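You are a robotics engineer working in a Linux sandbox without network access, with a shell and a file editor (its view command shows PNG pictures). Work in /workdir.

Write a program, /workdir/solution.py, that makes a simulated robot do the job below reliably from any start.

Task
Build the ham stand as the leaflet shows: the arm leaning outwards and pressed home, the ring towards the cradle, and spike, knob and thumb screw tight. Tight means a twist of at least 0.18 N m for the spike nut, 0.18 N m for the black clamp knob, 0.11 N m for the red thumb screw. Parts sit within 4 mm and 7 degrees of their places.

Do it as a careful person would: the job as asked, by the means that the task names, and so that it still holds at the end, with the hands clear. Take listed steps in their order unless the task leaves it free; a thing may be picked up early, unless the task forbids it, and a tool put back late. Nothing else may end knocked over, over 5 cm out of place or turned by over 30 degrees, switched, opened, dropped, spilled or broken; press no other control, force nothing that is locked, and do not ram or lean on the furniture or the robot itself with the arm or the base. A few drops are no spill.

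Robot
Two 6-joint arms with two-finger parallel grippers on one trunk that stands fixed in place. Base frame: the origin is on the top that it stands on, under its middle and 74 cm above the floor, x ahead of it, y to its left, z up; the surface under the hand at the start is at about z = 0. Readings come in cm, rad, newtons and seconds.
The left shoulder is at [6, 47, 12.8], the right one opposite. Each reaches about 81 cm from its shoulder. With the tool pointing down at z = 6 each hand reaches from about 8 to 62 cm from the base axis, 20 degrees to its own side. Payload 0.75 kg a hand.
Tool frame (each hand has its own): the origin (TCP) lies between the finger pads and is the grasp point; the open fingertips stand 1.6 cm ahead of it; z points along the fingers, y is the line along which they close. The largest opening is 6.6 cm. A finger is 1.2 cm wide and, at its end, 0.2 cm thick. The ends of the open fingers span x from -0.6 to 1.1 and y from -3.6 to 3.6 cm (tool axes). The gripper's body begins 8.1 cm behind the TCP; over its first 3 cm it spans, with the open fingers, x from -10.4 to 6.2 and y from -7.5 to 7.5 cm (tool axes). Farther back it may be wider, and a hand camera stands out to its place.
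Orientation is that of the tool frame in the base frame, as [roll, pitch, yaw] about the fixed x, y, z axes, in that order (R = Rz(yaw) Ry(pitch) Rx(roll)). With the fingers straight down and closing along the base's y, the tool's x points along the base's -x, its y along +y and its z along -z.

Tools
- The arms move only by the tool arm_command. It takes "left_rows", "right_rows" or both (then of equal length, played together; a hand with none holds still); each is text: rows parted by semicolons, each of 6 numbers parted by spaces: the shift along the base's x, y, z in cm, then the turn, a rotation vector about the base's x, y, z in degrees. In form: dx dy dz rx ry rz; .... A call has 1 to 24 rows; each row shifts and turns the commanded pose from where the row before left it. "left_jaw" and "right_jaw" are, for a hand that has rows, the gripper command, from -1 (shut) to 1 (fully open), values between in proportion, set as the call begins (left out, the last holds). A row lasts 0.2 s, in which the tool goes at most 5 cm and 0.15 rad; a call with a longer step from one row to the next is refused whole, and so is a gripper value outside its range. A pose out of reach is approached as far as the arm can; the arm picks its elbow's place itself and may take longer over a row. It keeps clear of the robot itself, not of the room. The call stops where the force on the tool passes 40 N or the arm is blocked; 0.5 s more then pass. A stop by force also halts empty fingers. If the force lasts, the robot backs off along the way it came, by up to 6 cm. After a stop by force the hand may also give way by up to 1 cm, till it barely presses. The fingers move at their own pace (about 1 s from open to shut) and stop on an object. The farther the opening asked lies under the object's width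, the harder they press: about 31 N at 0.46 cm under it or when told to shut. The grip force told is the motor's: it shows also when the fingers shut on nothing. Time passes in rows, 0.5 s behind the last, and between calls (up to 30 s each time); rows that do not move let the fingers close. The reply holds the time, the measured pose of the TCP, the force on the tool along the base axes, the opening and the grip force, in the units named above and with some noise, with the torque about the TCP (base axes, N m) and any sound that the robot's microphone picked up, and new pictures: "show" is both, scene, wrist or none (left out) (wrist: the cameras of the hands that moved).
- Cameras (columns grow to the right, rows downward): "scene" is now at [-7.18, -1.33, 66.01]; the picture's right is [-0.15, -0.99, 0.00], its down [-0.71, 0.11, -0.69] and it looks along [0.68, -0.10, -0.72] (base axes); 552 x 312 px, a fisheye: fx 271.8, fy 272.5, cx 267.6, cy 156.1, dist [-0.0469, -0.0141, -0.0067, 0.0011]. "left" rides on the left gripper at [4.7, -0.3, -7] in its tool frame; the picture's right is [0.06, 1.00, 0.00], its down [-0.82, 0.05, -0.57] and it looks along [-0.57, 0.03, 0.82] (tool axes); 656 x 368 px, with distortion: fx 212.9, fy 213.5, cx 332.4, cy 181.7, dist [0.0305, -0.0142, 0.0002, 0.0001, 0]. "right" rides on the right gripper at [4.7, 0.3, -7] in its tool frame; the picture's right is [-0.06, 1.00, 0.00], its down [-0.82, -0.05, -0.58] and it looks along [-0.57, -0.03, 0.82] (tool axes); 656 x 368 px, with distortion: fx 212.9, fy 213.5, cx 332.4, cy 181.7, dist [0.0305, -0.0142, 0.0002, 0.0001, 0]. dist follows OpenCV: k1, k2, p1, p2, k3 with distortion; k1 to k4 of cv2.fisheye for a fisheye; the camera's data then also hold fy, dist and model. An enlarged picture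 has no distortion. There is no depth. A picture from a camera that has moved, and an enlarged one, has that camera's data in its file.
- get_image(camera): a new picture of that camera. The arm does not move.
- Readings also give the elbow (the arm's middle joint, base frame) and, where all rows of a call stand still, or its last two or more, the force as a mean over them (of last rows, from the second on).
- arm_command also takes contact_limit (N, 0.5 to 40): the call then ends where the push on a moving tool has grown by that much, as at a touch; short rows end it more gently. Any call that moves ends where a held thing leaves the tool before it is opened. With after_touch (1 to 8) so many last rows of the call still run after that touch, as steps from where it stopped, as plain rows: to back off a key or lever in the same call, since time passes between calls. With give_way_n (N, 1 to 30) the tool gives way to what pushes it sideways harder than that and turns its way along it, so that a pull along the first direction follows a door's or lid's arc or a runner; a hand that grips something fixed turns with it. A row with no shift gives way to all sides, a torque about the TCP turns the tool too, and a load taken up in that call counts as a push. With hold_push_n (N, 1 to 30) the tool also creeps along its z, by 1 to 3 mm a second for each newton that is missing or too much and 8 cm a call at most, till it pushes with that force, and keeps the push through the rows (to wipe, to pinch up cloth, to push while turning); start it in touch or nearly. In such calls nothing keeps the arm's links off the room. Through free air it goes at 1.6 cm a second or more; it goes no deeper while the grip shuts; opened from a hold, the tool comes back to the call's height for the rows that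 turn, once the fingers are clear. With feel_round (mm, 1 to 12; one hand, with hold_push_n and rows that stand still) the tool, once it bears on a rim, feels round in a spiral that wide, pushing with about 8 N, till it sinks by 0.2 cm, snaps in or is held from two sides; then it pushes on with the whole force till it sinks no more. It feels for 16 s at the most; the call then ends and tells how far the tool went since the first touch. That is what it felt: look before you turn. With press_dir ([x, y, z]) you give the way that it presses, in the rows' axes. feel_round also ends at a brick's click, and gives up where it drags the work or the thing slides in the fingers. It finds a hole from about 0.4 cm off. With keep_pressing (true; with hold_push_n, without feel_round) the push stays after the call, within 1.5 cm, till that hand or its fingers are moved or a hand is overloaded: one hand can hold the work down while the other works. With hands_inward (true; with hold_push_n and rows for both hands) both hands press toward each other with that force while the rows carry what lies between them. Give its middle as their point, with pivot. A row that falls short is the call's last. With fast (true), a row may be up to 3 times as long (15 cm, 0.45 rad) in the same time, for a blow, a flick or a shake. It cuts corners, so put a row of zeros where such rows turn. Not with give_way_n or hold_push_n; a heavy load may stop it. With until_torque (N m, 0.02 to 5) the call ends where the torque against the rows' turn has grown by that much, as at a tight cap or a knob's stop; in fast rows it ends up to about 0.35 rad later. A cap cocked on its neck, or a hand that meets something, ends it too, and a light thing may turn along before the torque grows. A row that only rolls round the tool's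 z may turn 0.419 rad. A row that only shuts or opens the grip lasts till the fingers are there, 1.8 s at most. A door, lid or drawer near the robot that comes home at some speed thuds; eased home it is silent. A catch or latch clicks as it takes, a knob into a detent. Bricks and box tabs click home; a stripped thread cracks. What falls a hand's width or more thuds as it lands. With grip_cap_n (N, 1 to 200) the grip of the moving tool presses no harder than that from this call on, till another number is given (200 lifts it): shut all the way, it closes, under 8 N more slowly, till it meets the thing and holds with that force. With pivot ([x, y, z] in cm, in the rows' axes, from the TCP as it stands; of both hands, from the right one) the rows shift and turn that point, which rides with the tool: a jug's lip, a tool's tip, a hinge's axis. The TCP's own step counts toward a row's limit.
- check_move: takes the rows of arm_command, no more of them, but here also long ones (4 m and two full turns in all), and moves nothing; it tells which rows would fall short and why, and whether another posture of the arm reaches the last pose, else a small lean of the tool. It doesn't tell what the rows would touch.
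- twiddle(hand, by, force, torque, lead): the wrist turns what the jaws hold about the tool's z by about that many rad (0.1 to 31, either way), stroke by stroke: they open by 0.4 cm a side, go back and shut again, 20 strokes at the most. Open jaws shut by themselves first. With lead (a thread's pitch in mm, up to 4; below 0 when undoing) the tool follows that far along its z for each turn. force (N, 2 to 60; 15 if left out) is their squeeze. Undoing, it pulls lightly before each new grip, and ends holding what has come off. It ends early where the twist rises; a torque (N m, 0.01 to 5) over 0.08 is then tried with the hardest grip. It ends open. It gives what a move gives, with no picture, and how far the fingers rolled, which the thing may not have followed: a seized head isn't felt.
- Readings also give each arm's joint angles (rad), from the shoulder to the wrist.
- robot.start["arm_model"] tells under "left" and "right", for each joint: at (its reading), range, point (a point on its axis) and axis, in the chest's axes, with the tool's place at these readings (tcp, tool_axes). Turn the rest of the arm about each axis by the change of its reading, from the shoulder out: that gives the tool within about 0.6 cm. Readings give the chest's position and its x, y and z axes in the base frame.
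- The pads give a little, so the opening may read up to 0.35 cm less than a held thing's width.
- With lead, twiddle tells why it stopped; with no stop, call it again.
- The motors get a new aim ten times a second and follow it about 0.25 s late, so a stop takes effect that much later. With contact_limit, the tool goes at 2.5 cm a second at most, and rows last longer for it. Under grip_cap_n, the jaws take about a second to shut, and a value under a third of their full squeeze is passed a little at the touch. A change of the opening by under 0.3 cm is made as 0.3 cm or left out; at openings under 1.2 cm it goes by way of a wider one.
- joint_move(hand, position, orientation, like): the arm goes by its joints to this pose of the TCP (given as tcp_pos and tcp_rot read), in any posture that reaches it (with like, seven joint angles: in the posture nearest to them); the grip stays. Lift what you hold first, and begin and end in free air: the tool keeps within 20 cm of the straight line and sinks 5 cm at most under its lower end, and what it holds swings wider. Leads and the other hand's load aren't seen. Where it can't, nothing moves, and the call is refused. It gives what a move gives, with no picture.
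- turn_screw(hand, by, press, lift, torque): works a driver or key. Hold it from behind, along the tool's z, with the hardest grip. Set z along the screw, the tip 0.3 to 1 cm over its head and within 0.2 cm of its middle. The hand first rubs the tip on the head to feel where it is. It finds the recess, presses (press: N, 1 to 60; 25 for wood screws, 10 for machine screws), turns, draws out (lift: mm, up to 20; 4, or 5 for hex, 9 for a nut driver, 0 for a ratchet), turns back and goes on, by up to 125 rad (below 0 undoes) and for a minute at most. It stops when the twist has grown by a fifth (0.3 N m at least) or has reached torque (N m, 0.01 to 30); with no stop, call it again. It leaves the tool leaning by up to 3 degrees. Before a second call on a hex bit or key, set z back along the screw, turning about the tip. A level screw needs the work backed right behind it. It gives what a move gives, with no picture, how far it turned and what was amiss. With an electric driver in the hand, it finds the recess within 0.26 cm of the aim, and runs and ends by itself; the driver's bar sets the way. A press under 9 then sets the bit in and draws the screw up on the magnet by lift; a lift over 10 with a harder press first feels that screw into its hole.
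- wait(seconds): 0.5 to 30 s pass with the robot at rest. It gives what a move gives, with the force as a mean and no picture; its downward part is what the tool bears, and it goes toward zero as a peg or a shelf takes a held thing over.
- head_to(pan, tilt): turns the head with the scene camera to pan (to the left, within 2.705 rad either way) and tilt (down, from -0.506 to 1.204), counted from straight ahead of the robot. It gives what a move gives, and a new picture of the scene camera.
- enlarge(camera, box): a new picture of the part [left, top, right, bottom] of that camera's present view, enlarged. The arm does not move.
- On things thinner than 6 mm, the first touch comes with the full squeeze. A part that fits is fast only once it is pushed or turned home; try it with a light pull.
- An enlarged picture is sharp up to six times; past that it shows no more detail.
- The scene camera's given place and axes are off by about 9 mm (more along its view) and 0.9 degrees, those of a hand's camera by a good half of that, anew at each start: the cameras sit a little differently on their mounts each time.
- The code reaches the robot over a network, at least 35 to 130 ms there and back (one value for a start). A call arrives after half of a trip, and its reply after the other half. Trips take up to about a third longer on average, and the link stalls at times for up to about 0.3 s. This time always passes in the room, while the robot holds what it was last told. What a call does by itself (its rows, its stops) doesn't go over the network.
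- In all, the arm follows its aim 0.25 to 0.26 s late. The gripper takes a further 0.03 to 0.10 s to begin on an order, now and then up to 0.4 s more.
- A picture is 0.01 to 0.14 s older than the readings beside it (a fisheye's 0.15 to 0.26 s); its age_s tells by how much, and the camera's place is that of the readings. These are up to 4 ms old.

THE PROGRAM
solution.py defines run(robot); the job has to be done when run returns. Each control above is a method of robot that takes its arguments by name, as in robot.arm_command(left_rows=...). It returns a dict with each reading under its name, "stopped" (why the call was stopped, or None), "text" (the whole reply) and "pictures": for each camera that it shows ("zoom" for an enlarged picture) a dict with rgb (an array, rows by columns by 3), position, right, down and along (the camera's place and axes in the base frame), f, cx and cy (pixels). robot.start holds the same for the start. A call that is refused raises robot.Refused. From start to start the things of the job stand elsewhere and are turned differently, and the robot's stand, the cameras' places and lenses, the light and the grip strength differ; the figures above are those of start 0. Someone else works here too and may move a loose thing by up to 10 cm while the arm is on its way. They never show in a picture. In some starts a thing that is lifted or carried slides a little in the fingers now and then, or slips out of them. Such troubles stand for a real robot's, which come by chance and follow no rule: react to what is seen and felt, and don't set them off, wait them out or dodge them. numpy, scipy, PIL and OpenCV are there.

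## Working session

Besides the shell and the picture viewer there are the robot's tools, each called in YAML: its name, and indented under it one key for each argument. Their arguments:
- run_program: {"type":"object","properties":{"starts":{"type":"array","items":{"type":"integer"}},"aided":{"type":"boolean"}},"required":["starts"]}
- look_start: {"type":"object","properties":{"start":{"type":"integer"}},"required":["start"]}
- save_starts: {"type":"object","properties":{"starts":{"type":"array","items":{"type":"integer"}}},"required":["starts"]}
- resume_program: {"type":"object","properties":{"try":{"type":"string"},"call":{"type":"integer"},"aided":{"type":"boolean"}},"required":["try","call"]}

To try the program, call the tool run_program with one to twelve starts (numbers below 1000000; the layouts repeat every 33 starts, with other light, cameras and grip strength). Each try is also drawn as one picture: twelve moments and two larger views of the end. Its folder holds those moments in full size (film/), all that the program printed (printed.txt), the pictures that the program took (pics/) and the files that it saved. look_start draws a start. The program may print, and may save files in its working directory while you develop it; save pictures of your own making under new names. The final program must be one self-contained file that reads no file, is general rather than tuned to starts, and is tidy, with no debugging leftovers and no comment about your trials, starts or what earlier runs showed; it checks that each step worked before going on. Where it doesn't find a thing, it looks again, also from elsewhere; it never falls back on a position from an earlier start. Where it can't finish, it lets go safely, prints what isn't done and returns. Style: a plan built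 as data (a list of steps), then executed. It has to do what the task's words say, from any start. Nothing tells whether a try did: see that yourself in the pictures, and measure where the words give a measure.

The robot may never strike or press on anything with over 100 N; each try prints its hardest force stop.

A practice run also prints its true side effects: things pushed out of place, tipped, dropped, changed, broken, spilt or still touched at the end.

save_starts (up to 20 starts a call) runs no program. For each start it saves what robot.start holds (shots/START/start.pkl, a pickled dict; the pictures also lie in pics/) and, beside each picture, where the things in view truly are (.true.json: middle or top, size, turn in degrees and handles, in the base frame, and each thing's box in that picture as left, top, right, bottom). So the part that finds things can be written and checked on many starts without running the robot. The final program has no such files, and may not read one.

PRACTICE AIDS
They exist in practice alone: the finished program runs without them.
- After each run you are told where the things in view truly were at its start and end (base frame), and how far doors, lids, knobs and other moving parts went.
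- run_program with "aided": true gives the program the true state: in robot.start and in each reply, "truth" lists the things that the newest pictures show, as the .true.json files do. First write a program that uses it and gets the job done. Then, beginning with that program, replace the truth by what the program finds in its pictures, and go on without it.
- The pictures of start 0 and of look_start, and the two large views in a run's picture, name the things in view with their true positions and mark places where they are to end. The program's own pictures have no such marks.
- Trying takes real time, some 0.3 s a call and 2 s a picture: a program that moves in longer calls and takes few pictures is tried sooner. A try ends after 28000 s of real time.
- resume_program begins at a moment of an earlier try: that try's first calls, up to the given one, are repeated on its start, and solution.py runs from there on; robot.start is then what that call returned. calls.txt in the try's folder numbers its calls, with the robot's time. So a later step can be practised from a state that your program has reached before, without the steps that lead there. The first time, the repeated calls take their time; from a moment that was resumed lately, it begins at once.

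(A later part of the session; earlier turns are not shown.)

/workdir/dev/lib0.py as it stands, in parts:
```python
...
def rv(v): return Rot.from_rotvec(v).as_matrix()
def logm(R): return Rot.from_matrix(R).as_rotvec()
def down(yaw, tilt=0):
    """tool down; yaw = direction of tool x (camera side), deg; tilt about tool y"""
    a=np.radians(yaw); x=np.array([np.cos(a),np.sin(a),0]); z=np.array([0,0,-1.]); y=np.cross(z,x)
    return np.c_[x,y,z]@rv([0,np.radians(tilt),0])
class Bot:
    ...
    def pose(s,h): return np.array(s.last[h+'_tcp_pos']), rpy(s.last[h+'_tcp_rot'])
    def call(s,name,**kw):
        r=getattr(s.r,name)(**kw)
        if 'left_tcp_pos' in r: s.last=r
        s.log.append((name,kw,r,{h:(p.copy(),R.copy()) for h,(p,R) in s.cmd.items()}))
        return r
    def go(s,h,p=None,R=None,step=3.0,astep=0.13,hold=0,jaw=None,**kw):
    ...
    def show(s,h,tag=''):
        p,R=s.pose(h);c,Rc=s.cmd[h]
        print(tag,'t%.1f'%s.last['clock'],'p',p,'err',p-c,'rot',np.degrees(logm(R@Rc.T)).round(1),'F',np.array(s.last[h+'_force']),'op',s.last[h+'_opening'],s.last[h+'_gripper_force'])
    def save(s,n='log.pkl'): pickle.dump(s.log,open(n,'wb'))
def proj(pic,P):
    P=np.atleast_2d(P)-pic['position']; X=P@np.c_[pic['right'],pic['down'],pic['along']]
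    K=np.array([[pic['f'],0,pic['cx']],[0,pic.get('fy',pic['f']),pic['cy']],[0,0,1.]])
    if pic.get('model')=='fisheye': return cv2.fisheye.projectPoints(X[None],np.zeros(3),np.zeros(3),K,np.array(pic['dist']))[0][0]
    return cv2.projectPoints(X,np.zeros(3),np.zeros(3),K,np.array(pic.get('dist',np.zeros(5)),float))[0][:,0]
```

```bash
cd /workdir; head -72 runs/004_start0/printed.txt | cut -c1-220
```

```text
/workdir/runs/004_start0 True
{'name': 'slate stand base', 'centre': [31.0, 0.0, 3.3], 'size': [38.0, 15.0, 6.5], 'yaw': -90.0, 'tilt': 0, 'foot_top_z': [0.0, 6.5]}
a t1.2 p [ 32.99 -22.18  15.89] err [-0.01 -0.18 -0.11] rot [-0.4  0.4  0.2] F [9.  6.8 2. ] op 6.6 0.0
clock: 1.2
left_tcp_pos: [31.4, 16.13, 25.7]
left_tcp_rot: [3.131, -0.01, 3.136]
left_force: [-1.2, 1.0, -2.3]
left_ft_torque: [-0.04, -0.16, -0.02]
left_opening: 6.6
left_gripper_force: 0.1
left_joint angles: [0.881, 0.157, 0.0, 1.274, 0.002, 1.726, 0.876]
left_elbow: [12.72, 38.81, 41.48]
right_tcp_pos: [32.99, -22.18, 15.89]
right_tcp_rot: [-3.135, -0.007, -3.138]
right_force: [9.0, 6.8, 2.0]
right_ft_torque: [-0.17, 0.11, 0.04]
right_opening: 6.6
right_gripper_force: 0.0
right_joint angles: [0.744, 0.054, 0.0, 1.737, 0.0, 1.36, 0.74]
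right_elbow: [11.59, -41.92, 42.4]
right joints allow a turn about the tool's z of: [2.269, -3.665]
chest position: [0.01, 0.01, 12.81]
chest axes: [[1.0, 0.0, 0.0], [0.0, 1.0, 0.0], [0.0, 0.0, 1.0]]
head pan, tilt: [-0.148, 0.806]
dict_keys(['stopped', 'text', 'clock', 'left_tcp_pos', 'left_tcp_rot', 'left_force', 'left_ft_torque', 'left_opening', 'left_gripper_force', 'left_joint angles', 'left_elbow', 'right_tcp_pos', 'right_tcp_rot', 'right_for
wait t2.7 p [ 32.92 -22.18  15.79] err [-0.08 -0.18 -0.21] rot [-0.4  0.4  0.2] F [8.8 7.1 1.6] op 6.6 0.1
zero t3.5 p [ 32.92 -22.18  15.79] err [-0.08 -0.18 -0.21] rot [-0.4  0.4  0.2] F [8.5 7.7 1.1] op 6.6 0.1
0 +0.1 t4.2 p [ 32.92 -22.19  15.79] err [-0.18 -0.19 -0.21] rot [-0.4  0.4  0.2] F [ 3.9  4.  -0.2] op 6.6 0.1
0 +0.1 t5.0 p [ 32.92 -22.19  15.79] err [-0.28 -0.19 -0.21] rot [-0.4  0.4  0.2] F [-0.7 -0.3 -3.2] op 6.6 0.1
0 +0.1 t5.8 p [ 32.98 -22.16  15.88] err [-0.32 -0.16 -0.12] rot [-0.3  0.3  0.2] F [-3.3 -3.1 -4. ] op 6.6 0.1
0 +0.1 t6.6 p [ 33.08 -22.21  15.91] err [-0.32 -0.21 -0.09] rot [-0.2  0.2  0.3] F [-4.3 -3.5 -4.2] op 6.6 0.0
0 +0.1 t7.3 p [ 33.19 -22.2   16.03] err [-0.31 -0.2   0.03] rot [-0.1  0.1  0.3] F [-6.5 -4.7 -2.5] op 6.6 0.0
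0 +0.1 t8.1 p [ 33.29 -22.12  16.13] err [-0.31 -0.12  0.13] rot [ 0.1 -0.1  0.2] F [-7.5 -6.3 -3.2] op 6.6 0.2
0 -0.1 t8.9 p [ 33.31 -22.13  16.13] err [-0.19 -0.13  0.13] rot [ 0.1 -0.1  0.2] F [-3.8 -3.8 -2.1] op 6.6 0.1
0 -0.1 t9.6 p [ 33.31 -22.13  16.13] err [-0.09 -0.13  0.13] rot [ 0.1 -0.1  0.2] F [-2.3 -1.4 -2.7] op 6.6 0.0
0 -0.1 t10.4 p [ 33.31 -22.13  16.13] err [ 0.01 -0.13  0.13] rot [ 0.1 -0.1  0.2] F [ 0.3  0.1 -0.6] op 6.6 0.0
0 -0.1 t11.2 p [ 33.28 -22.12  16.13] err [ 0.08 -0.12  0.13] rot [0.1 0.  0.2] F [ 1.6  0.8 -1.4] op 6.6 0.1
0 -0.1 t11.9 p [ 33.24 -22.1   16.12] err [ 0.14 -0.1   0.12] rot [-0.  -0.   0.2] F [6.7 4.2 0.2] op 6.6 0.0
0 -0.1 t12.7 p [ 33.19 -22.08  16.08] err [ 0.19 -0.08  0.08] rot [-0.  -0.   0.2] F [5.7 6.5 0.9] op 6.6 0.1
0 -0.1 t13.5 p [ 33.08 -22.12  15.98] err [ 0.18 -0.12 -0.02] rot [-0.1  0.2  0.2] F [8.3 7.  2.4] op 6.6 0.0
0 -0.1 t14.2 p [ 32.94 -22.12  15.87] err [ 0.14 -0.12 -0.13] rot [-0.3  0.3  0.1] F [7.2 7.1 1.4] op 6.6 0.1
0 -0.1 t15.0 p [ 32.79 -22.05  15.84] err [ 0.09 -0.05 -0.16] rot [-0.3  0.4  0.1] F [9.  7.7 1.5] op 6.6 0.1
0 -0.1 t15.8 p [ 32.71 -22.05  15.91] err [ 0.11 -0.05 -0.09] rot [-0.3  0.3  0.2] F [9.7 7.6 0.1] op 6.6 0.0
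0 +0.5 t16.5 p [ 32.83 -22.16  15.92] err [-0.27 -0.16 -0.08] rot [-0.3  0.3  0.3] F [-3.  -2.2 -2.9] op 6.6 0.0
0 +0.5 t17.3 p [ 33.28 -22.16  16.22] err [-0.32 -0.16  0.22] rot [ 0.1 -0.1  0.2] F [-7.  -6.5 -3.2] op 6.6 0.1
0 -0.5 t18.1 p [ 33.25 -22.12  16.1 ] err [ 0.15 -0.12  0.1 ] rot [-0.  -0.   0.2] F [5.  4.9 2.6] op 6.6 0.1
0 -0.5 t18.8 p [ 32.71 -22.09  15.89] err [ 0.11 -0.09 -0.11] rot [-0.4  0.4  0.2] F [8.8 7.5 2. ] op 6.6 0.1
0 +2.0 t19.6 p [ 34.35 -22.16  16.21] err [-0.25 -0.16  0.21] rot [ 0.1 -0.1  0.1] F [-7.5 -6.1 -2.9] op 6.6 0.1
0 -2.0 t20.4 p [ 32.7  -22.    15.82] err [ 0.1   0.   -0.18] rot [-0.3  0.4  0.3] F [8.5 8.  1. ] op 6.6 0.1
1 +0.1 t21.1 p [ 32.67 -22.03  15.8 ] err [ 0.07 -0.13 -0.2 ] rot [-0.4  0.4  0.2] F [9.4 7.  2.6] op 6.6 0.1
1 +0.1 t21.9 p [ 32.66 -21.97  15.79] err [ 0.06 -0.17 -0.21] rot [-0.4  0.4  0.1] F [ 6.1  5.1 -0.3] op 6.6 0.0
1 +0.1 t22.8 p [ 32.64 -21.96  15.79] err [ 0.04 -0.26 -0.21] rot [-0.4  0.4  0.1] F [ 1.7  1.3 -2.6] op 6.6 0.0
1 +0.1 t23.5 p [ 32.56 -21.89  15.8 ] err [-0.04 -0.29 -0.2 ] rot [-0.4  0.4  0.1] F [-1.  -0.9 -3.7] op 6.6 0.1
1 +0.1 t24.4 p [ 32.51 -21.75  15.83] err [-0.09 -0.25 -0.17] rot [-0.3  0.3  0.1] F [-2.3 -3.7 -4.2] op 6.6 0.1
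1 +0.1 t25.1 p [ 32.54 -21.64  15.99] err [-0.06 -0.24 -0.01] rot [-0.2  0.2  0.1] F [-3.4 -4.  -4.6] op 6.6 0.1
1 -0.1 t25.9 p [ 32.54 -21.64  16.  ] err [-0.06 -0.14  0.  ] rot [-0.2  0.2  0.1] F [-1.9 -1.7 -2.9] op 6.6 0.1
1 -0.1 t26.7 p [ 32.54 -21.64  16.  ] err [-0.06 -0.04  0.  ] rot [-0.2  0.2  0.1] F [2.9 2.5 0. ] op 6.6 0.1
1 -0.1 t27.4 p [ 32.54 -21.64  16.  ] err [-0.06  0.06  0.  ] rot [-0.2  0.2  0.2] F [4.5 5.5 0.5] op 6.6 0.1
1 -0.1 t28.2 p [ 32.54 -21.71  15.97] err [-0.06  0.09 -0.03] rot [-0.2  0.2  0.2] F [7.2 7.8 1.5] op 6.6 0.0
1 -0.1 t29.0 p [ 32.56 -21.78  15.91] err [-0.04  0.12 -0.09] rot [-0.3  0.3  0.2] F [7.3 7.6 1.9] op 6.6 0.0
1 -0.1 t29.7 p [ 32.55 -21.85  15.89] err [-0.05  0.15 -0.11] rot [-0.3  0.4  0.2] F [7.6 8.6 1. ] op 6.6 0.1
1 -0.1 t30.5 p [ 32.54 -21.95  15.83] err [-0.06  0.15 -0.17] rot [-0.4  0.4  0.2] F [8.7 8.3 1.3] op 6.6 0.0
1 -0.1 t31.3 p [ 32.54 -22.06  15.81] err [-0.06  0.14 -0.19] rot [-0.3  0.4  0.2] F [7.6 7.8 2.3] op 6.6 0.0
1 -0.1 t32.0 p [ 32.54 -22.12  15.9 ] err [-0.06  0.18 -0.1 ] rot [-0.3  0.3  0.3] F [9.  8.9 0.4] op 6.6 0.1
1 -0.1 t32.8 p [ 32.59 -22.31  15.9 ] err [-0.01  0.09 -0.1 ] rot [-0.3  0.3  0.3] F [8.2 8.3 1. ] op 6.6 0.1
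1 +0.5 t33.6 p [ 32.41 -22.14  15.91] err [-0.19 -0.24 -0.09] rot [-0.3  0.3  0.2] F [-1.5 -1.9 -2.9] op 6.6 0.0
1 +0.5 t34.3 p [ 32.43 -21.74  16.14] err [-0.17 -0.34  0.14] rot [0.1 0.  0.1] F [-6.2 -6.1 -1.7] op 6.6 0.0
1 -0.5 t35.1 p [ 32.54 -21.87  16.15] err [-0.06  0.03  0.15] rot [0.1 0.  0.2] F [2.6 3.9 2.4] op 6.6 0.2
1 -0.5 t35.9 p [ 32.65 -22.33  15.85] err [ 0.05  0.07 -0.15] rot [-0.3  0.3  0.2] F [7.8 7.9 2. ] op 6.6 0.0
1 +2.0 t36.6 p [ 32.36 -20.73  16.17] err [-0.24 -0.33  0.17] rot [ 0.1 -0.1  0.3] F [-6.4 -7.2 -2.9] op 6.6 0.2
1 -2.0 t37.4 p [ 32.54 -22.36  15.85] err [-0.06  0.04 -0.15] rot [-0.3  0.4  0.1] F [8.  7.8 2.5] op 6.6 0.0
2 +0.1 t38.1 p [ 32.52 -22.39  15.84] err [-0.08  0.01 -0.26] rot [-0.3  0.4  0.2] F [ 6.5  6.6 -0.3] op 6.6 0.0
```

```bash
cd /workdir; cat >> dev/lib0.py <<'E'
SIDE={'left':-1,'right':1}
def Rz(a): return rv([0,0,a])
def Ry(a): return rv([0,a,0])
L1=np.hypot(30,5.955);A1=np.arctan2(5.955,30)
def fk(h,q):
    s=SIDE[h];S=np.array([6,-47.*s,12.8]);P=Rz(s*q[0])
    e=S+P@Ry(q[1]+A1)@[0,0,L1];F=P@Ry(q[1]+q[3]);w=e+F@[0,0,30.]
    R=F@Rz(s*q[4])@Ry(q[5])@Rz(s*q[6])
    return w+R@[0,0,20.],R
def ik(h,p,R):
    s=SIDE[h];w=p-20*R[:,2]-[6,-47*s,12.8];pan=np.arctan2(w[1],w[0]);r=np.hypot(w[0],w[1]);d=np.linalg.norm(w)
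    c=(d*d-L1*L1-900)/(60*L1)
    if abs(c)>1: return None
    e=np.arccos(c);a=np.arctan2(r,w[2])-np.arctan2(30*np.sin(e),L1+30*np.cos(e))
    M=(Rz(pan)@Ry(a+e)).T@R
    return np.array([s*pan,a-A1,0,e+A1,s*np.arctan2(M[1,2],M[0,2]),np.arccos(np.clip(M[2,2],-1,1)),s*np.arctan2(M[2,1],-M[2,0])])
def zoom(b,cam,pic,P,half,name=None):
    u=proj(pic,P)[0]; w=half*pic['f']/np.linalg.norm(np.array(P)-pic['position'])
    H,W=pic['rgb'].shape[:2]
    box=[int(max(0,u[0]-w)),int(max(0,u[1]-w)),int(min(W,u[0]+w)),int(min(H,u[1]+w))]
    try: z=b.call('enlarge',camera=cam,box=box)['pictures']['zoom']
    except Exception as e: print('zoom refused',e,box); return None
    if name: cv2.imwrite(name+'.png',z['rgb'][...,::-1]); pickle.dump((z,b.last),open(name+'.pkl','wb'))
    return z
def truth(r): return {t['name'].split()[-1]:t for t in r['truth']}
E
cat > dev/e2.py <<'E'
def run(robot):
    b=Bot(robot); T=truth(robot.start)
    for h in('left','right'):
        q=robot.start[h+'_joint angles'];print(fk(h,q)[0],b.pose(h)[0],ik(h,*b.pose(h)),q)
    # gripper side view
    b.go('left',[30,35,25],down(180))
    b.go('right',[30,-5,25],down(90))
    r=b.call('head_to',pan=0,tilt=0.7);pic=r['pictures']['scene']
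    zoom(b,'scene',pic,[30,-5,35],16,'g1')
    b.go('right',[30,-5,25],down(180))
    zoom(b,'scene',pic,[30,-5,35],16,'g2')
    R=np.array([[0,0,1.],[-1,0,0],[0,-1,0]]) @ np.eye(3)
    R=np.c_[[1.,0,0],[0,0,-1.],[0,1.,0]]
    b.go('right',[25,5,35],R); b.show('right')
    zoom(b,'scene',pic,[25,-3,35],16,'g3')
    zoom(b,'scene',pic,[25,2,35],7,'g4')
    b.go('right',jaw=-1,hold=6)
    zoom(b,'scene',pic,[25,2,35],7,'g5')
    r=b.call('get_image',camera='right');cv2.imwrite('g6.png',cv2.resize(r['pictures']['right']['rgb'][...,::-1],None,fx=1.5,fy=1.5))
    b.save()
E
cat dev/lib0.py dev/e2.py > solution.py
cat > dev/mont.py <<'E'
import sys,cv2,numpy as np
out,cols,size=sys.argv[1],int(sys.argv[2]),int(sys.argv[3]);fs=sys.argv[4:]
ims=[]
for f in fs:
    im=cv2.imread(f)
    if im is None: continue
    k=size/im.shape[0];im=cv2.resize(im,None,fx=k,fy=k,interpolation=cv2.INTER_AREA if k<1 else cv2.INTER_CUBIC)
    cv2.putText(im,f.split('/')[-1][:-4],(3,14),0,0.5,(0,255,255),1);ims.append(im)
rows=[np.hstack([cv2.resize(i,(i.shape[1],size)) for i in ims[k:k+cols]]) for k in range(0,len(ims),cols)]
W=max(r.shape[1] for r in rows)
cv2.imwrite(out,np.vstack([np.pad(r,((0,0),(0,W-r.shape[1]),(0,0))) for r in rows]))
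E
```

```text
(no output)
```

run_program:
  starts: [0]
  aided: true

```text
start 0: the program ran to its end; ended at 15 s after 13 calls; force stops 0; side effects: none; picture: runs/005_start0/film.png
truly, at the start (base frame, cm): slate stand base middle [31.0, 0.0, 3.3], turned -90.0 degrees; steel drip dish middle [35.4, 31.3, 1.0], turned -131.0 degrees; black spacer middle [29.0, 43.5, 1.0], turned 88.0 degrees; steel ham cradle middle [5.4, 19.6, 2.1], turned -51.0 degrees; hoof ring middle [51.5, -40.6, 4.3], turned 94.0 degrees; thick brass washer middle [53.7, -15.0, 0.5], turned 120.0 degrees; spike nut middle [42.1, 44.1, 1.3], turned 69.0 degrees; wooden stand arm middle [21.5, -28.4, 1.7], turned 171.0 degrees; black clamp knob middle [36.4, -41.1, 1.4], turned 52.0 degrees; red thumb screw middle [10.0, -6.7, 0.9], turned 0.0 degrees; small parts holder middle [39.5, -30.0, 1.2], turned 180.0 degrees; leaflet middle [56.7, 10.4, 13.3], turned -86.0 degrees
truly, at the end (base frame, cm): slate stand base middle [31.0, 0.0, 3.3], turned -90.0 degrees; steel drip dish middle [35.4, 31.3, 1.0], turned -131.0 degrees; black spacer middle [29.0, 43.5, 1.0], turned 88.0 degrees; steel ham cradle middle [5.4, 19.6, 2.1], turned -51.0 degrees; hoof ring middle [51.5, -40.6, 4.3], turned 94.0 degrees; spike nut middle [42.1, 44.1, 1.3], turned 69.0 degrees; wooden stand arm middle [21.5, -28.4, 1.7], turned 171.0 degrees; black clamp knob middle [36.4, -41.1, 1.4], turned 52.0 degrees; red thumb screw middle [10.0, -6.7, 0.9], turned 0.0 degrees; leaflet middle [56.7, 10.4, 13.3], turned -86.0 degrees; small parts holder middle [39.5, -30.0, 1.2], turned 180.0 degrees
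[31.44 16.17 25.68] [31.43 16.13 25.7 ] [ 0.88  0.16  0.    1.27 -0.    1.73  0.88] [0.881, 0.157, 0.0, 1.274, 0.0, 1.726, 0.876]
[ 37.26 -18.58  21.74] [ 37.27 -18.61  21.71] [0.74 0.23 0.   1.31 0.   1.62 0.73] [0.738, 0.227, 0.0, 1.309, 0.0, 1.62, 0.733]
 t11.7 p [29.46 -3.28 26.04] err [ 4.46 -8.28 -8.96] rot [  -1.8 -114.2  111.2] F [-6.  -5.3 -6.6] op 6.6 0.0
```

```bash
cd /workdir; d=$(ls -d runs/* | tail -1); python3 dev/mont.py tmp/a.png 3 500 $d/g?.png; python3 -c "
import cv2;a=cv2.imread('tmp/a.png');a=(255*(a/255.)**0.55).astype('uint8');cv2.imwrite('tmp/a.png',a)"
```

```text
(no output)
```

View /workdir/tmp/a.png

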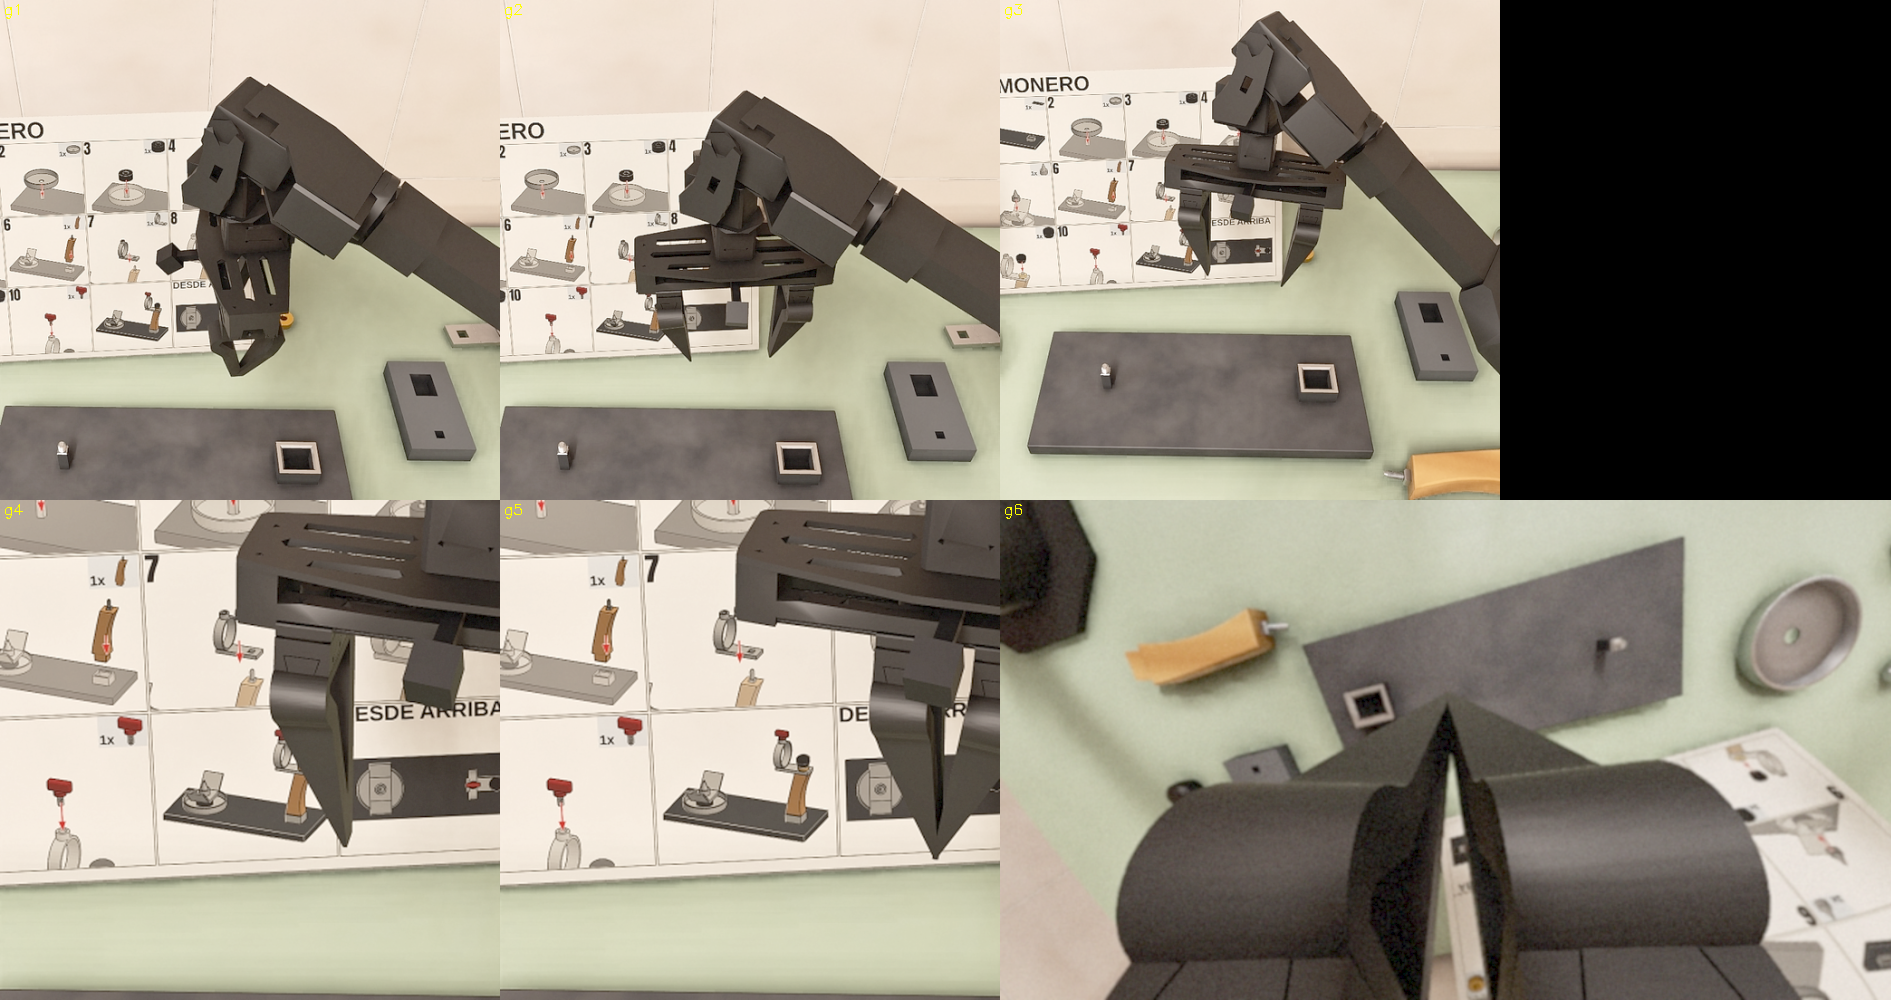

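```bash
cd /workdir; python3 -c "
import pickle
L=pickle.load(open('runs/005_start0/log.pkl','rb'))
for n,k,r,c in L:
    if n=='arm_command': print([l for l in r['text'].split('\n') if not l.startswith(('left_','right_','chest','head','clock'))])
"
cat >> dev/lib0.py <<'E'
def play(b,h,poses,**kw):
    rows=[];p0,R0=b.cmd[h]
    for p,R in poses:
        rows.append(np.r_[p-p0,np.degrees(logm(R@R0.T))]);p0,R0=p,R
    b.cmd[h]=(p0,R0)
    for i in range(0,len(rows),24):
        r=b.call('arm_command',**{h+'_rows':';'.join(' '.join('%.4f'%v for v in q) for q in rows[i:i+24])},**kw)
        if r['stopped']: print('STOP',r['stopped']); break
    return r
def travel(b,h,p,R,**kw):
    q0=ik(h,*b.cmd[h]);q1=ik(h,np.array(p,float),R)
    n=1
    while True:
        P=[fk(h,q0+(q1-q0)*k/n) for k in range(n+1)]
        if all(np.linalg.norm(a[0]-c[0])<3.5 and np.linalg.norm(logm(a[1]@c[1].T))<0.14 for a,c in zip(P,P[1:])): break
        n+=1
    return play(b,h,P[1:],**kw)
def okq(q): return q is not None and abs(q[6])<3.0 and -1.75<q[1]<1.18 and .3<q[3]<3.05 and q[5]<2.15 and abs(q[4])<3
E
cat > dev/e3.py <<'E'
def run(robot):
    b=Bot(robot); T=truth(robot.start)
    c=np.array(T['base']['centre'])
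    T['stud']={'centre':c+[0,12,1.5],'size':[4,4,4],'foot_top_z':[0,6.5]}
    T['socket']={'centre':c+[0,-14,0],'size':[5,5,5],'foot_top_z':[0,4]}
    r=b.call('head_to',pan=0,tilt=1.0);pic=r['pictures']['scene']
    for n,t in T.items():
        if n in('base','leaflet'): continue
        P=np.array(t['centre']);h='left' if P[1]>0 else 'right'
        S=np.array([6,47*np.sign(P[1])]);pan=np.degrees(np.arctan2(*(P[:2]-S)[::-1]))
        size=max(t['size'])
        b.go(h,b.cmd[h][0]*[1,1,0]+[0,0,20])
        for k,(yaw,tilt) in enumerate([(180,34),(180,-20),(100,-15),(260,-15)]):
            R=down(pan+yaw,tilt)
            d=max(14,size*1.2+6)
            for _ in range(20):
                ray=R@[-np.sin(np.radians(22)),0,np.cos(np.radians(22))] if tilt<0 else R@[-np.sin(np.radians(30)),0,np.cos(np.radians(30))]
                p=P-ray*d-R@[4.7,0,-7]
                if p[2]>t['foot_top_z'][1]+3.5: break
                d+=1
            if p[0]>45 and -15<p[1]<35: continue
            if not okq(ik(h,p,R)) or not okq(ik(h,p*[1,1,0]+[0,0,max(15,p[2])],R)): print('no',n,k); continue
            b.go(h,b.cmd[h][0]*[1,1,0]+[0,0,15])
            travel(b,h,p*[1,1,0]+[0,0,max(15,p[2])],R)
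            r=b.go(h,p,hold=2,show='wrist')
            zoom(b,h,r['pictures'][h],P,size*0.6+1.8,f'{n}{k}')
        b.go(h,b.cmd[h][0]*[1,1,0]+[0,0,18])
        travel(b,h,[30,35*np.sign(P[1]),22],down(180))
    b.save()
E
cat dev/lib0.py dev/e3.py > solution.py; python3 -c "
exec(open('dev/lib0.py').read())
print(down(180,34)@[-.57,0,.82])"
```

```text
["left joints allow a turn about the tool's z of: [3.491, -2.443]"]
["right joints allow a turn about the tool's z of: [0.349, -5.585]"]
["right joints allow a turn about the tool's z of: [1.92, -4.014]"]
['right hand out of reach, approached as far as the arm can: row 3 (row 3: joint 5 at its end (1 is at the shoulder); short by 0.3 cm and 0.035 rad)', "right joints allow a turn about the tool's z of: [1.571, -4.363]"]
['right hand out of reach, approached as far as the arm can: row 1 (row 1: joint 5 at its end (1 is at the shoulder); short by 0.5 cm and 0.087 rad)', "right joints allow a turn about the tool's z of: [1.571, -4.363]"]
["right joints allow a turn about the tool's z of: [1.571, -4.363]"]
[ 0.01 -0.   -1.  ]
```

run_program:
  starts: [0]
  aided: true

```text
start 0: the program ran to its end; ended at 298 s after 209 calls; force stops 0; side effects: none; picture: runs/006_start0/film.png
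truly, at the start (base frame, cm): slate stand base middle [31.0, 0.0, 3.3], turned -90.0 degrees; steel drip dish middle [35.4, 31.3, 1.0], turned -131.0 degrees; black spacer middle [29.0, 43.5, 1.0], turned 88.0 degrees; steel ham cradle middle [5.4, 19.6, 2.1], turned -51.0 degrees; hoof ring middle [51.5, -40.6, 4.3], turned 94.0 degrees; thick brass washer middle [53.7, -15.0, 0.5], turned 120.0 degrees; spike nut middle [42.1, 44.1, 1.3], turned 69.0 degrees; wooden stand arm middle [21.5, -28.4, 1.7], turned 171.0 degrees; black clamp knob middle [36.4, -41.1, 1.4], turned 52.0 degrees; red thumb screw middle [10.0, -6.7, 0.9], turned 0.0 degrees; small parts holder middle [39.5, -30.0, 1.2], turned 180.0 degrees; leaflet middle [56.7, 10.4, 13.3], turned -86.0 degrees
truly, at the end (base frame, cm): slate stand base middle [31.0, 0.0, 3.3], turned -90.0 degrees; steel drip dish middle [35.4, 31.3, 1.0], turned -131.0 degrees; black spacer middle [29.0, 43.5, 1.0], turned 88.0 degrees; steel ham cradle middle [5.4, 19.6, 2.1], turned -51.0 degrees; hoof ring middle [51.5, -40.6, 4.3], turned 94.0 degrees; thick brass washer middle [53.7, -15.0, 0.5], turned 120.0 degrees; spike nut middle [42.1, 44.1, 1.3], turned 69.0 degrees; wooden stand arm middle [21.5, -28.4, 1.7], turned 171.0 degrees; black clamp knob middle [37.9, -50.2, 1.4], turned 53.0 degrees; red thumb screw middle [10.0, -6.7, 0.9], turned 0.0 degrees; small parts holder middle [39.5, -30.0, 1.2], turned 180.0 degrees; leaflet middle [56.7, 10.4, 13.3], turned -86.0 degrees
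no ring 0
no washer 3
no stud 0
```

```bash
cd /workdir; d=$(ls -d runs/* | tail -1); ls $d/*.png | xargs -n1 basename | tr '\n' ' '; python3 dev/mont.py tmp/a.png 4 450 $d/stud?.png $d/dish?.png $d/spacer?.png $d/cradle?.png $d/nut?.png;  python3 dev/mont.py tmp/b.png 4 450 $d/socket?.png $d/arm?.png $d/ring?.png $d/screw?.png
```

```text
arm0.png arm1.png arm2.png arm3.png cradle0.png cradle1.png cradle2.png cradle3.png dish0.png dish1.png dish2.png dish3.png film.png holder0.png holder1.png holder2.png holder3.png knob0.png knob1.png knob2.png knob3.png nut0.png nut1.png nut2.png nut3.png ring1.png ring2.png ring3.png screw0.png screw1.png screw2.png screw3.png socket0.png socket1.png socket2.png socket3.png spacer0.png spacer1.png spacer2.png spacer3.png stud1.png stud2.png stud3.png washer1.png 
```

View /workdir/tmp/a.png

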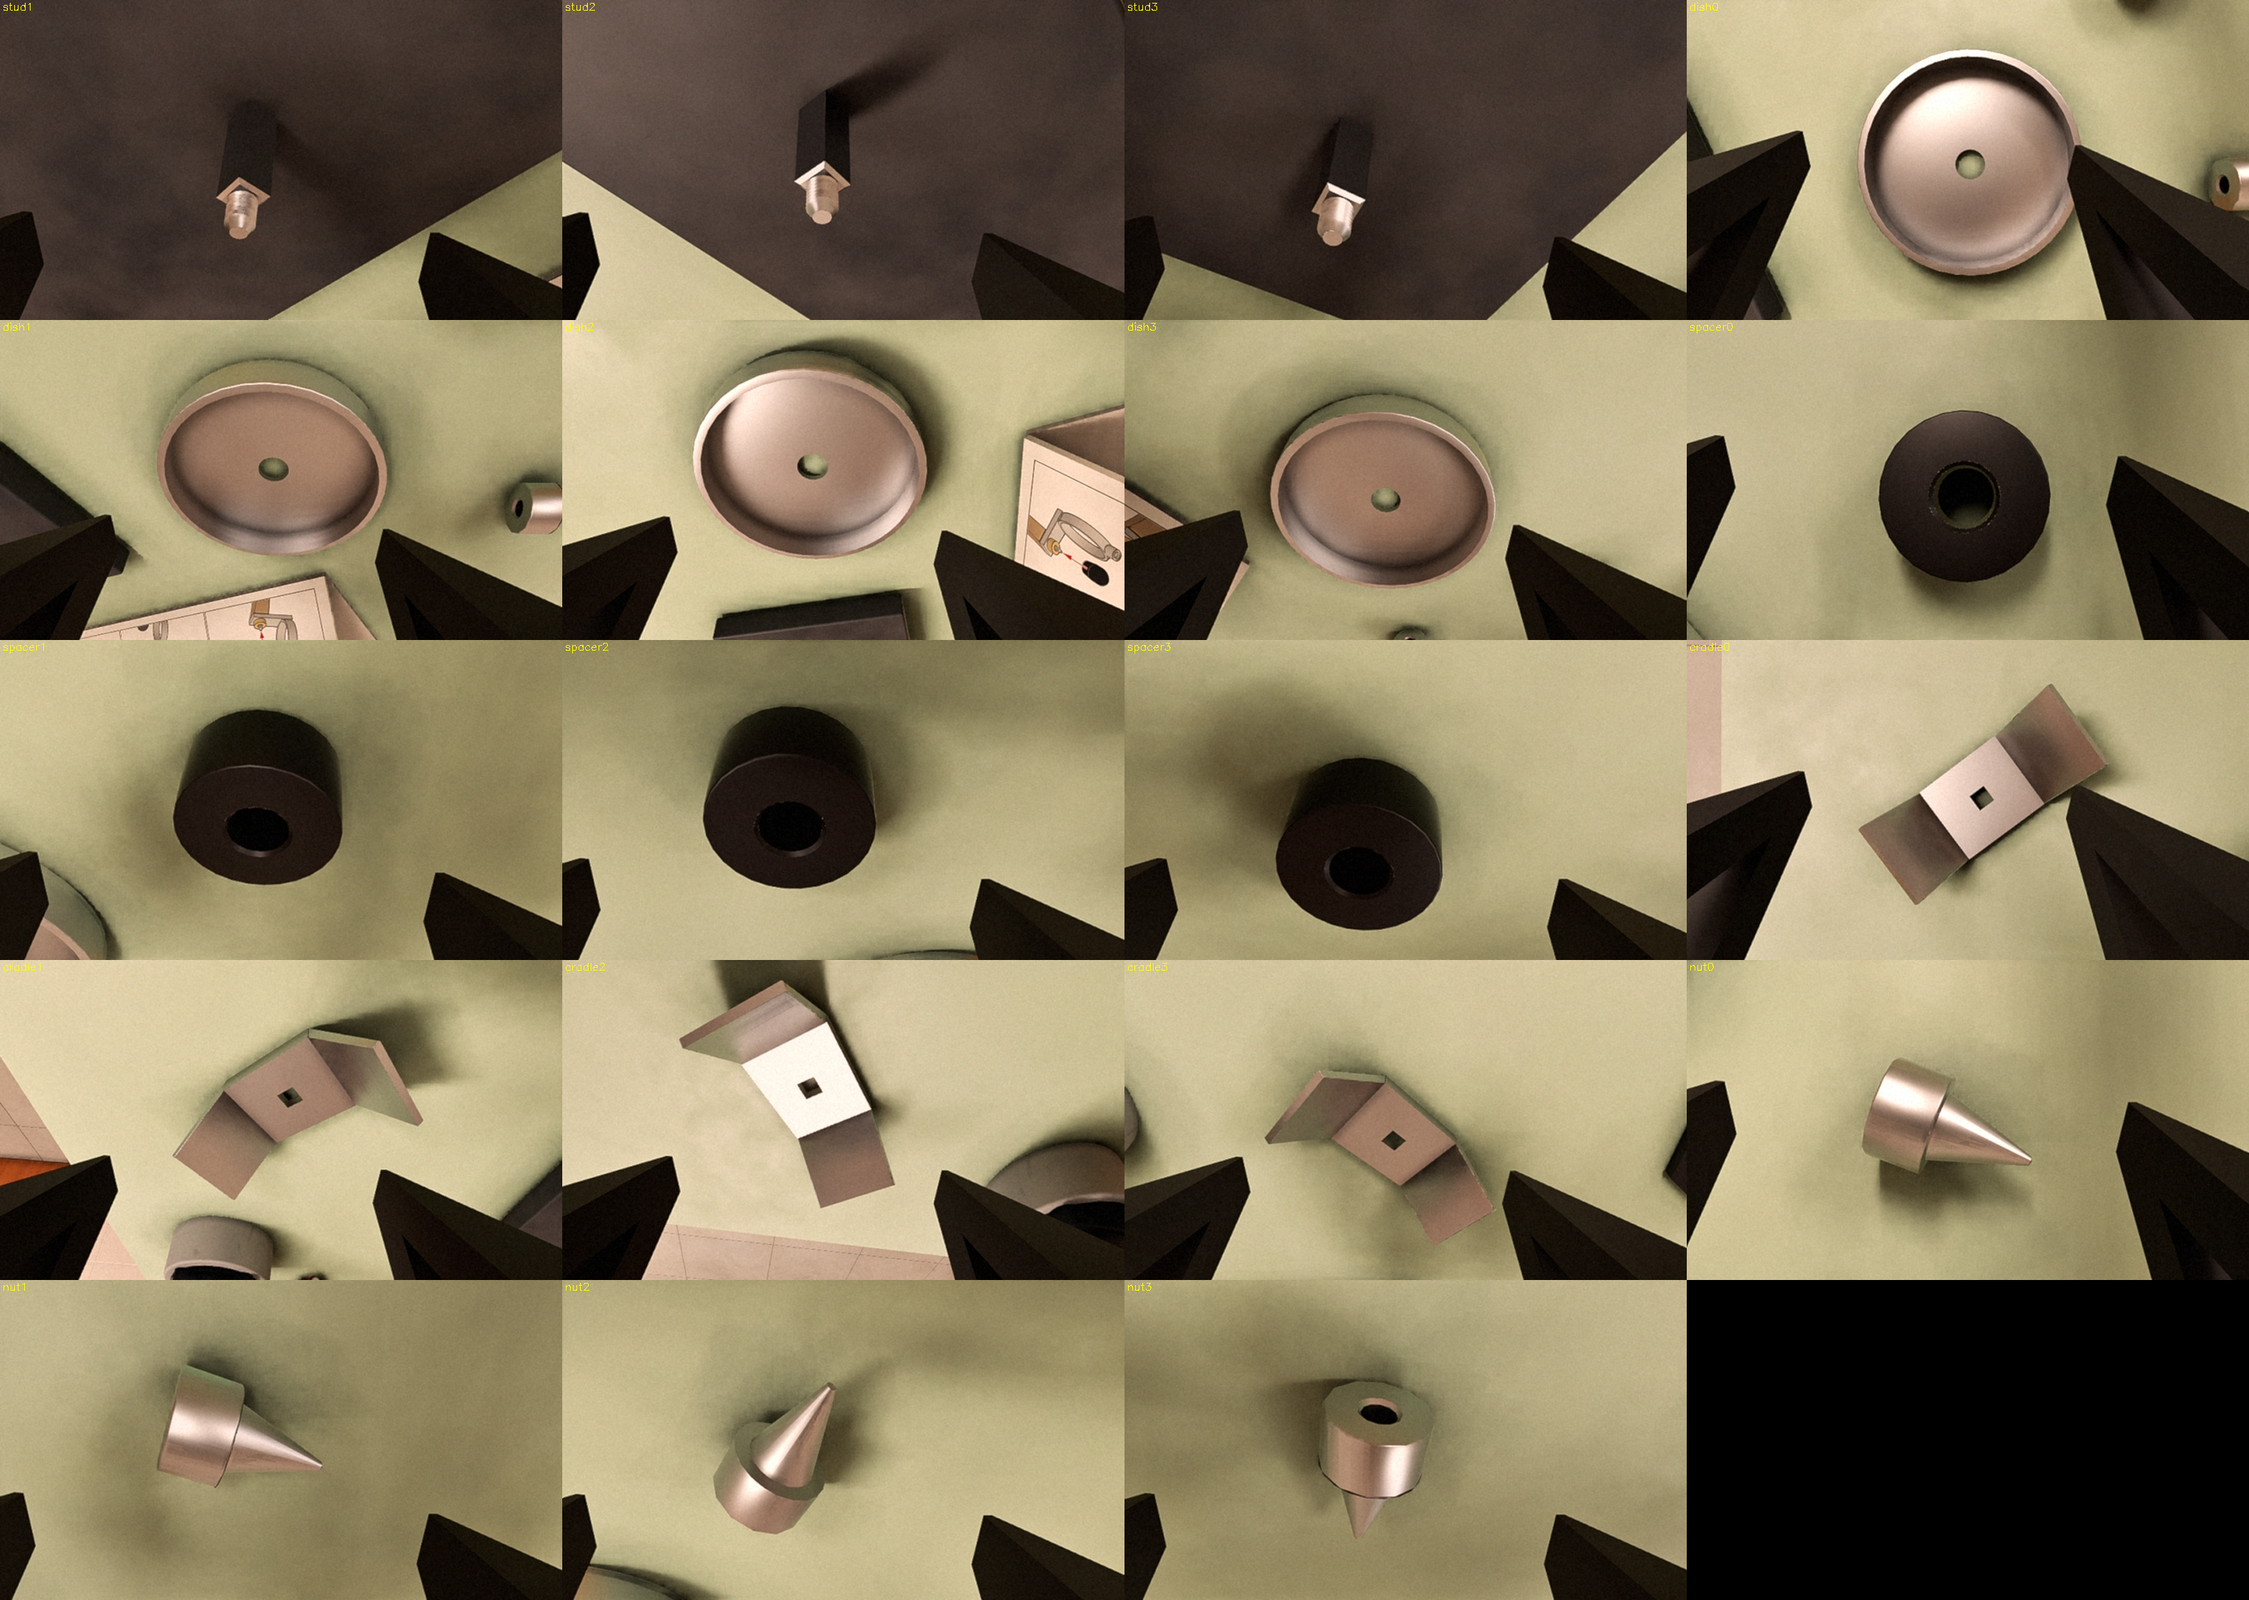

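```bash
cd /workdir; d=runs/006_start0; python3 dev/mont.py tmp/b.png 4 280 $d/socket[01].png $d/holder[01].png $d/arm?.png $d/ring?.png $d/washer1.png $d/screw?.png $d/knob?.png
```

```text
(no output)
```

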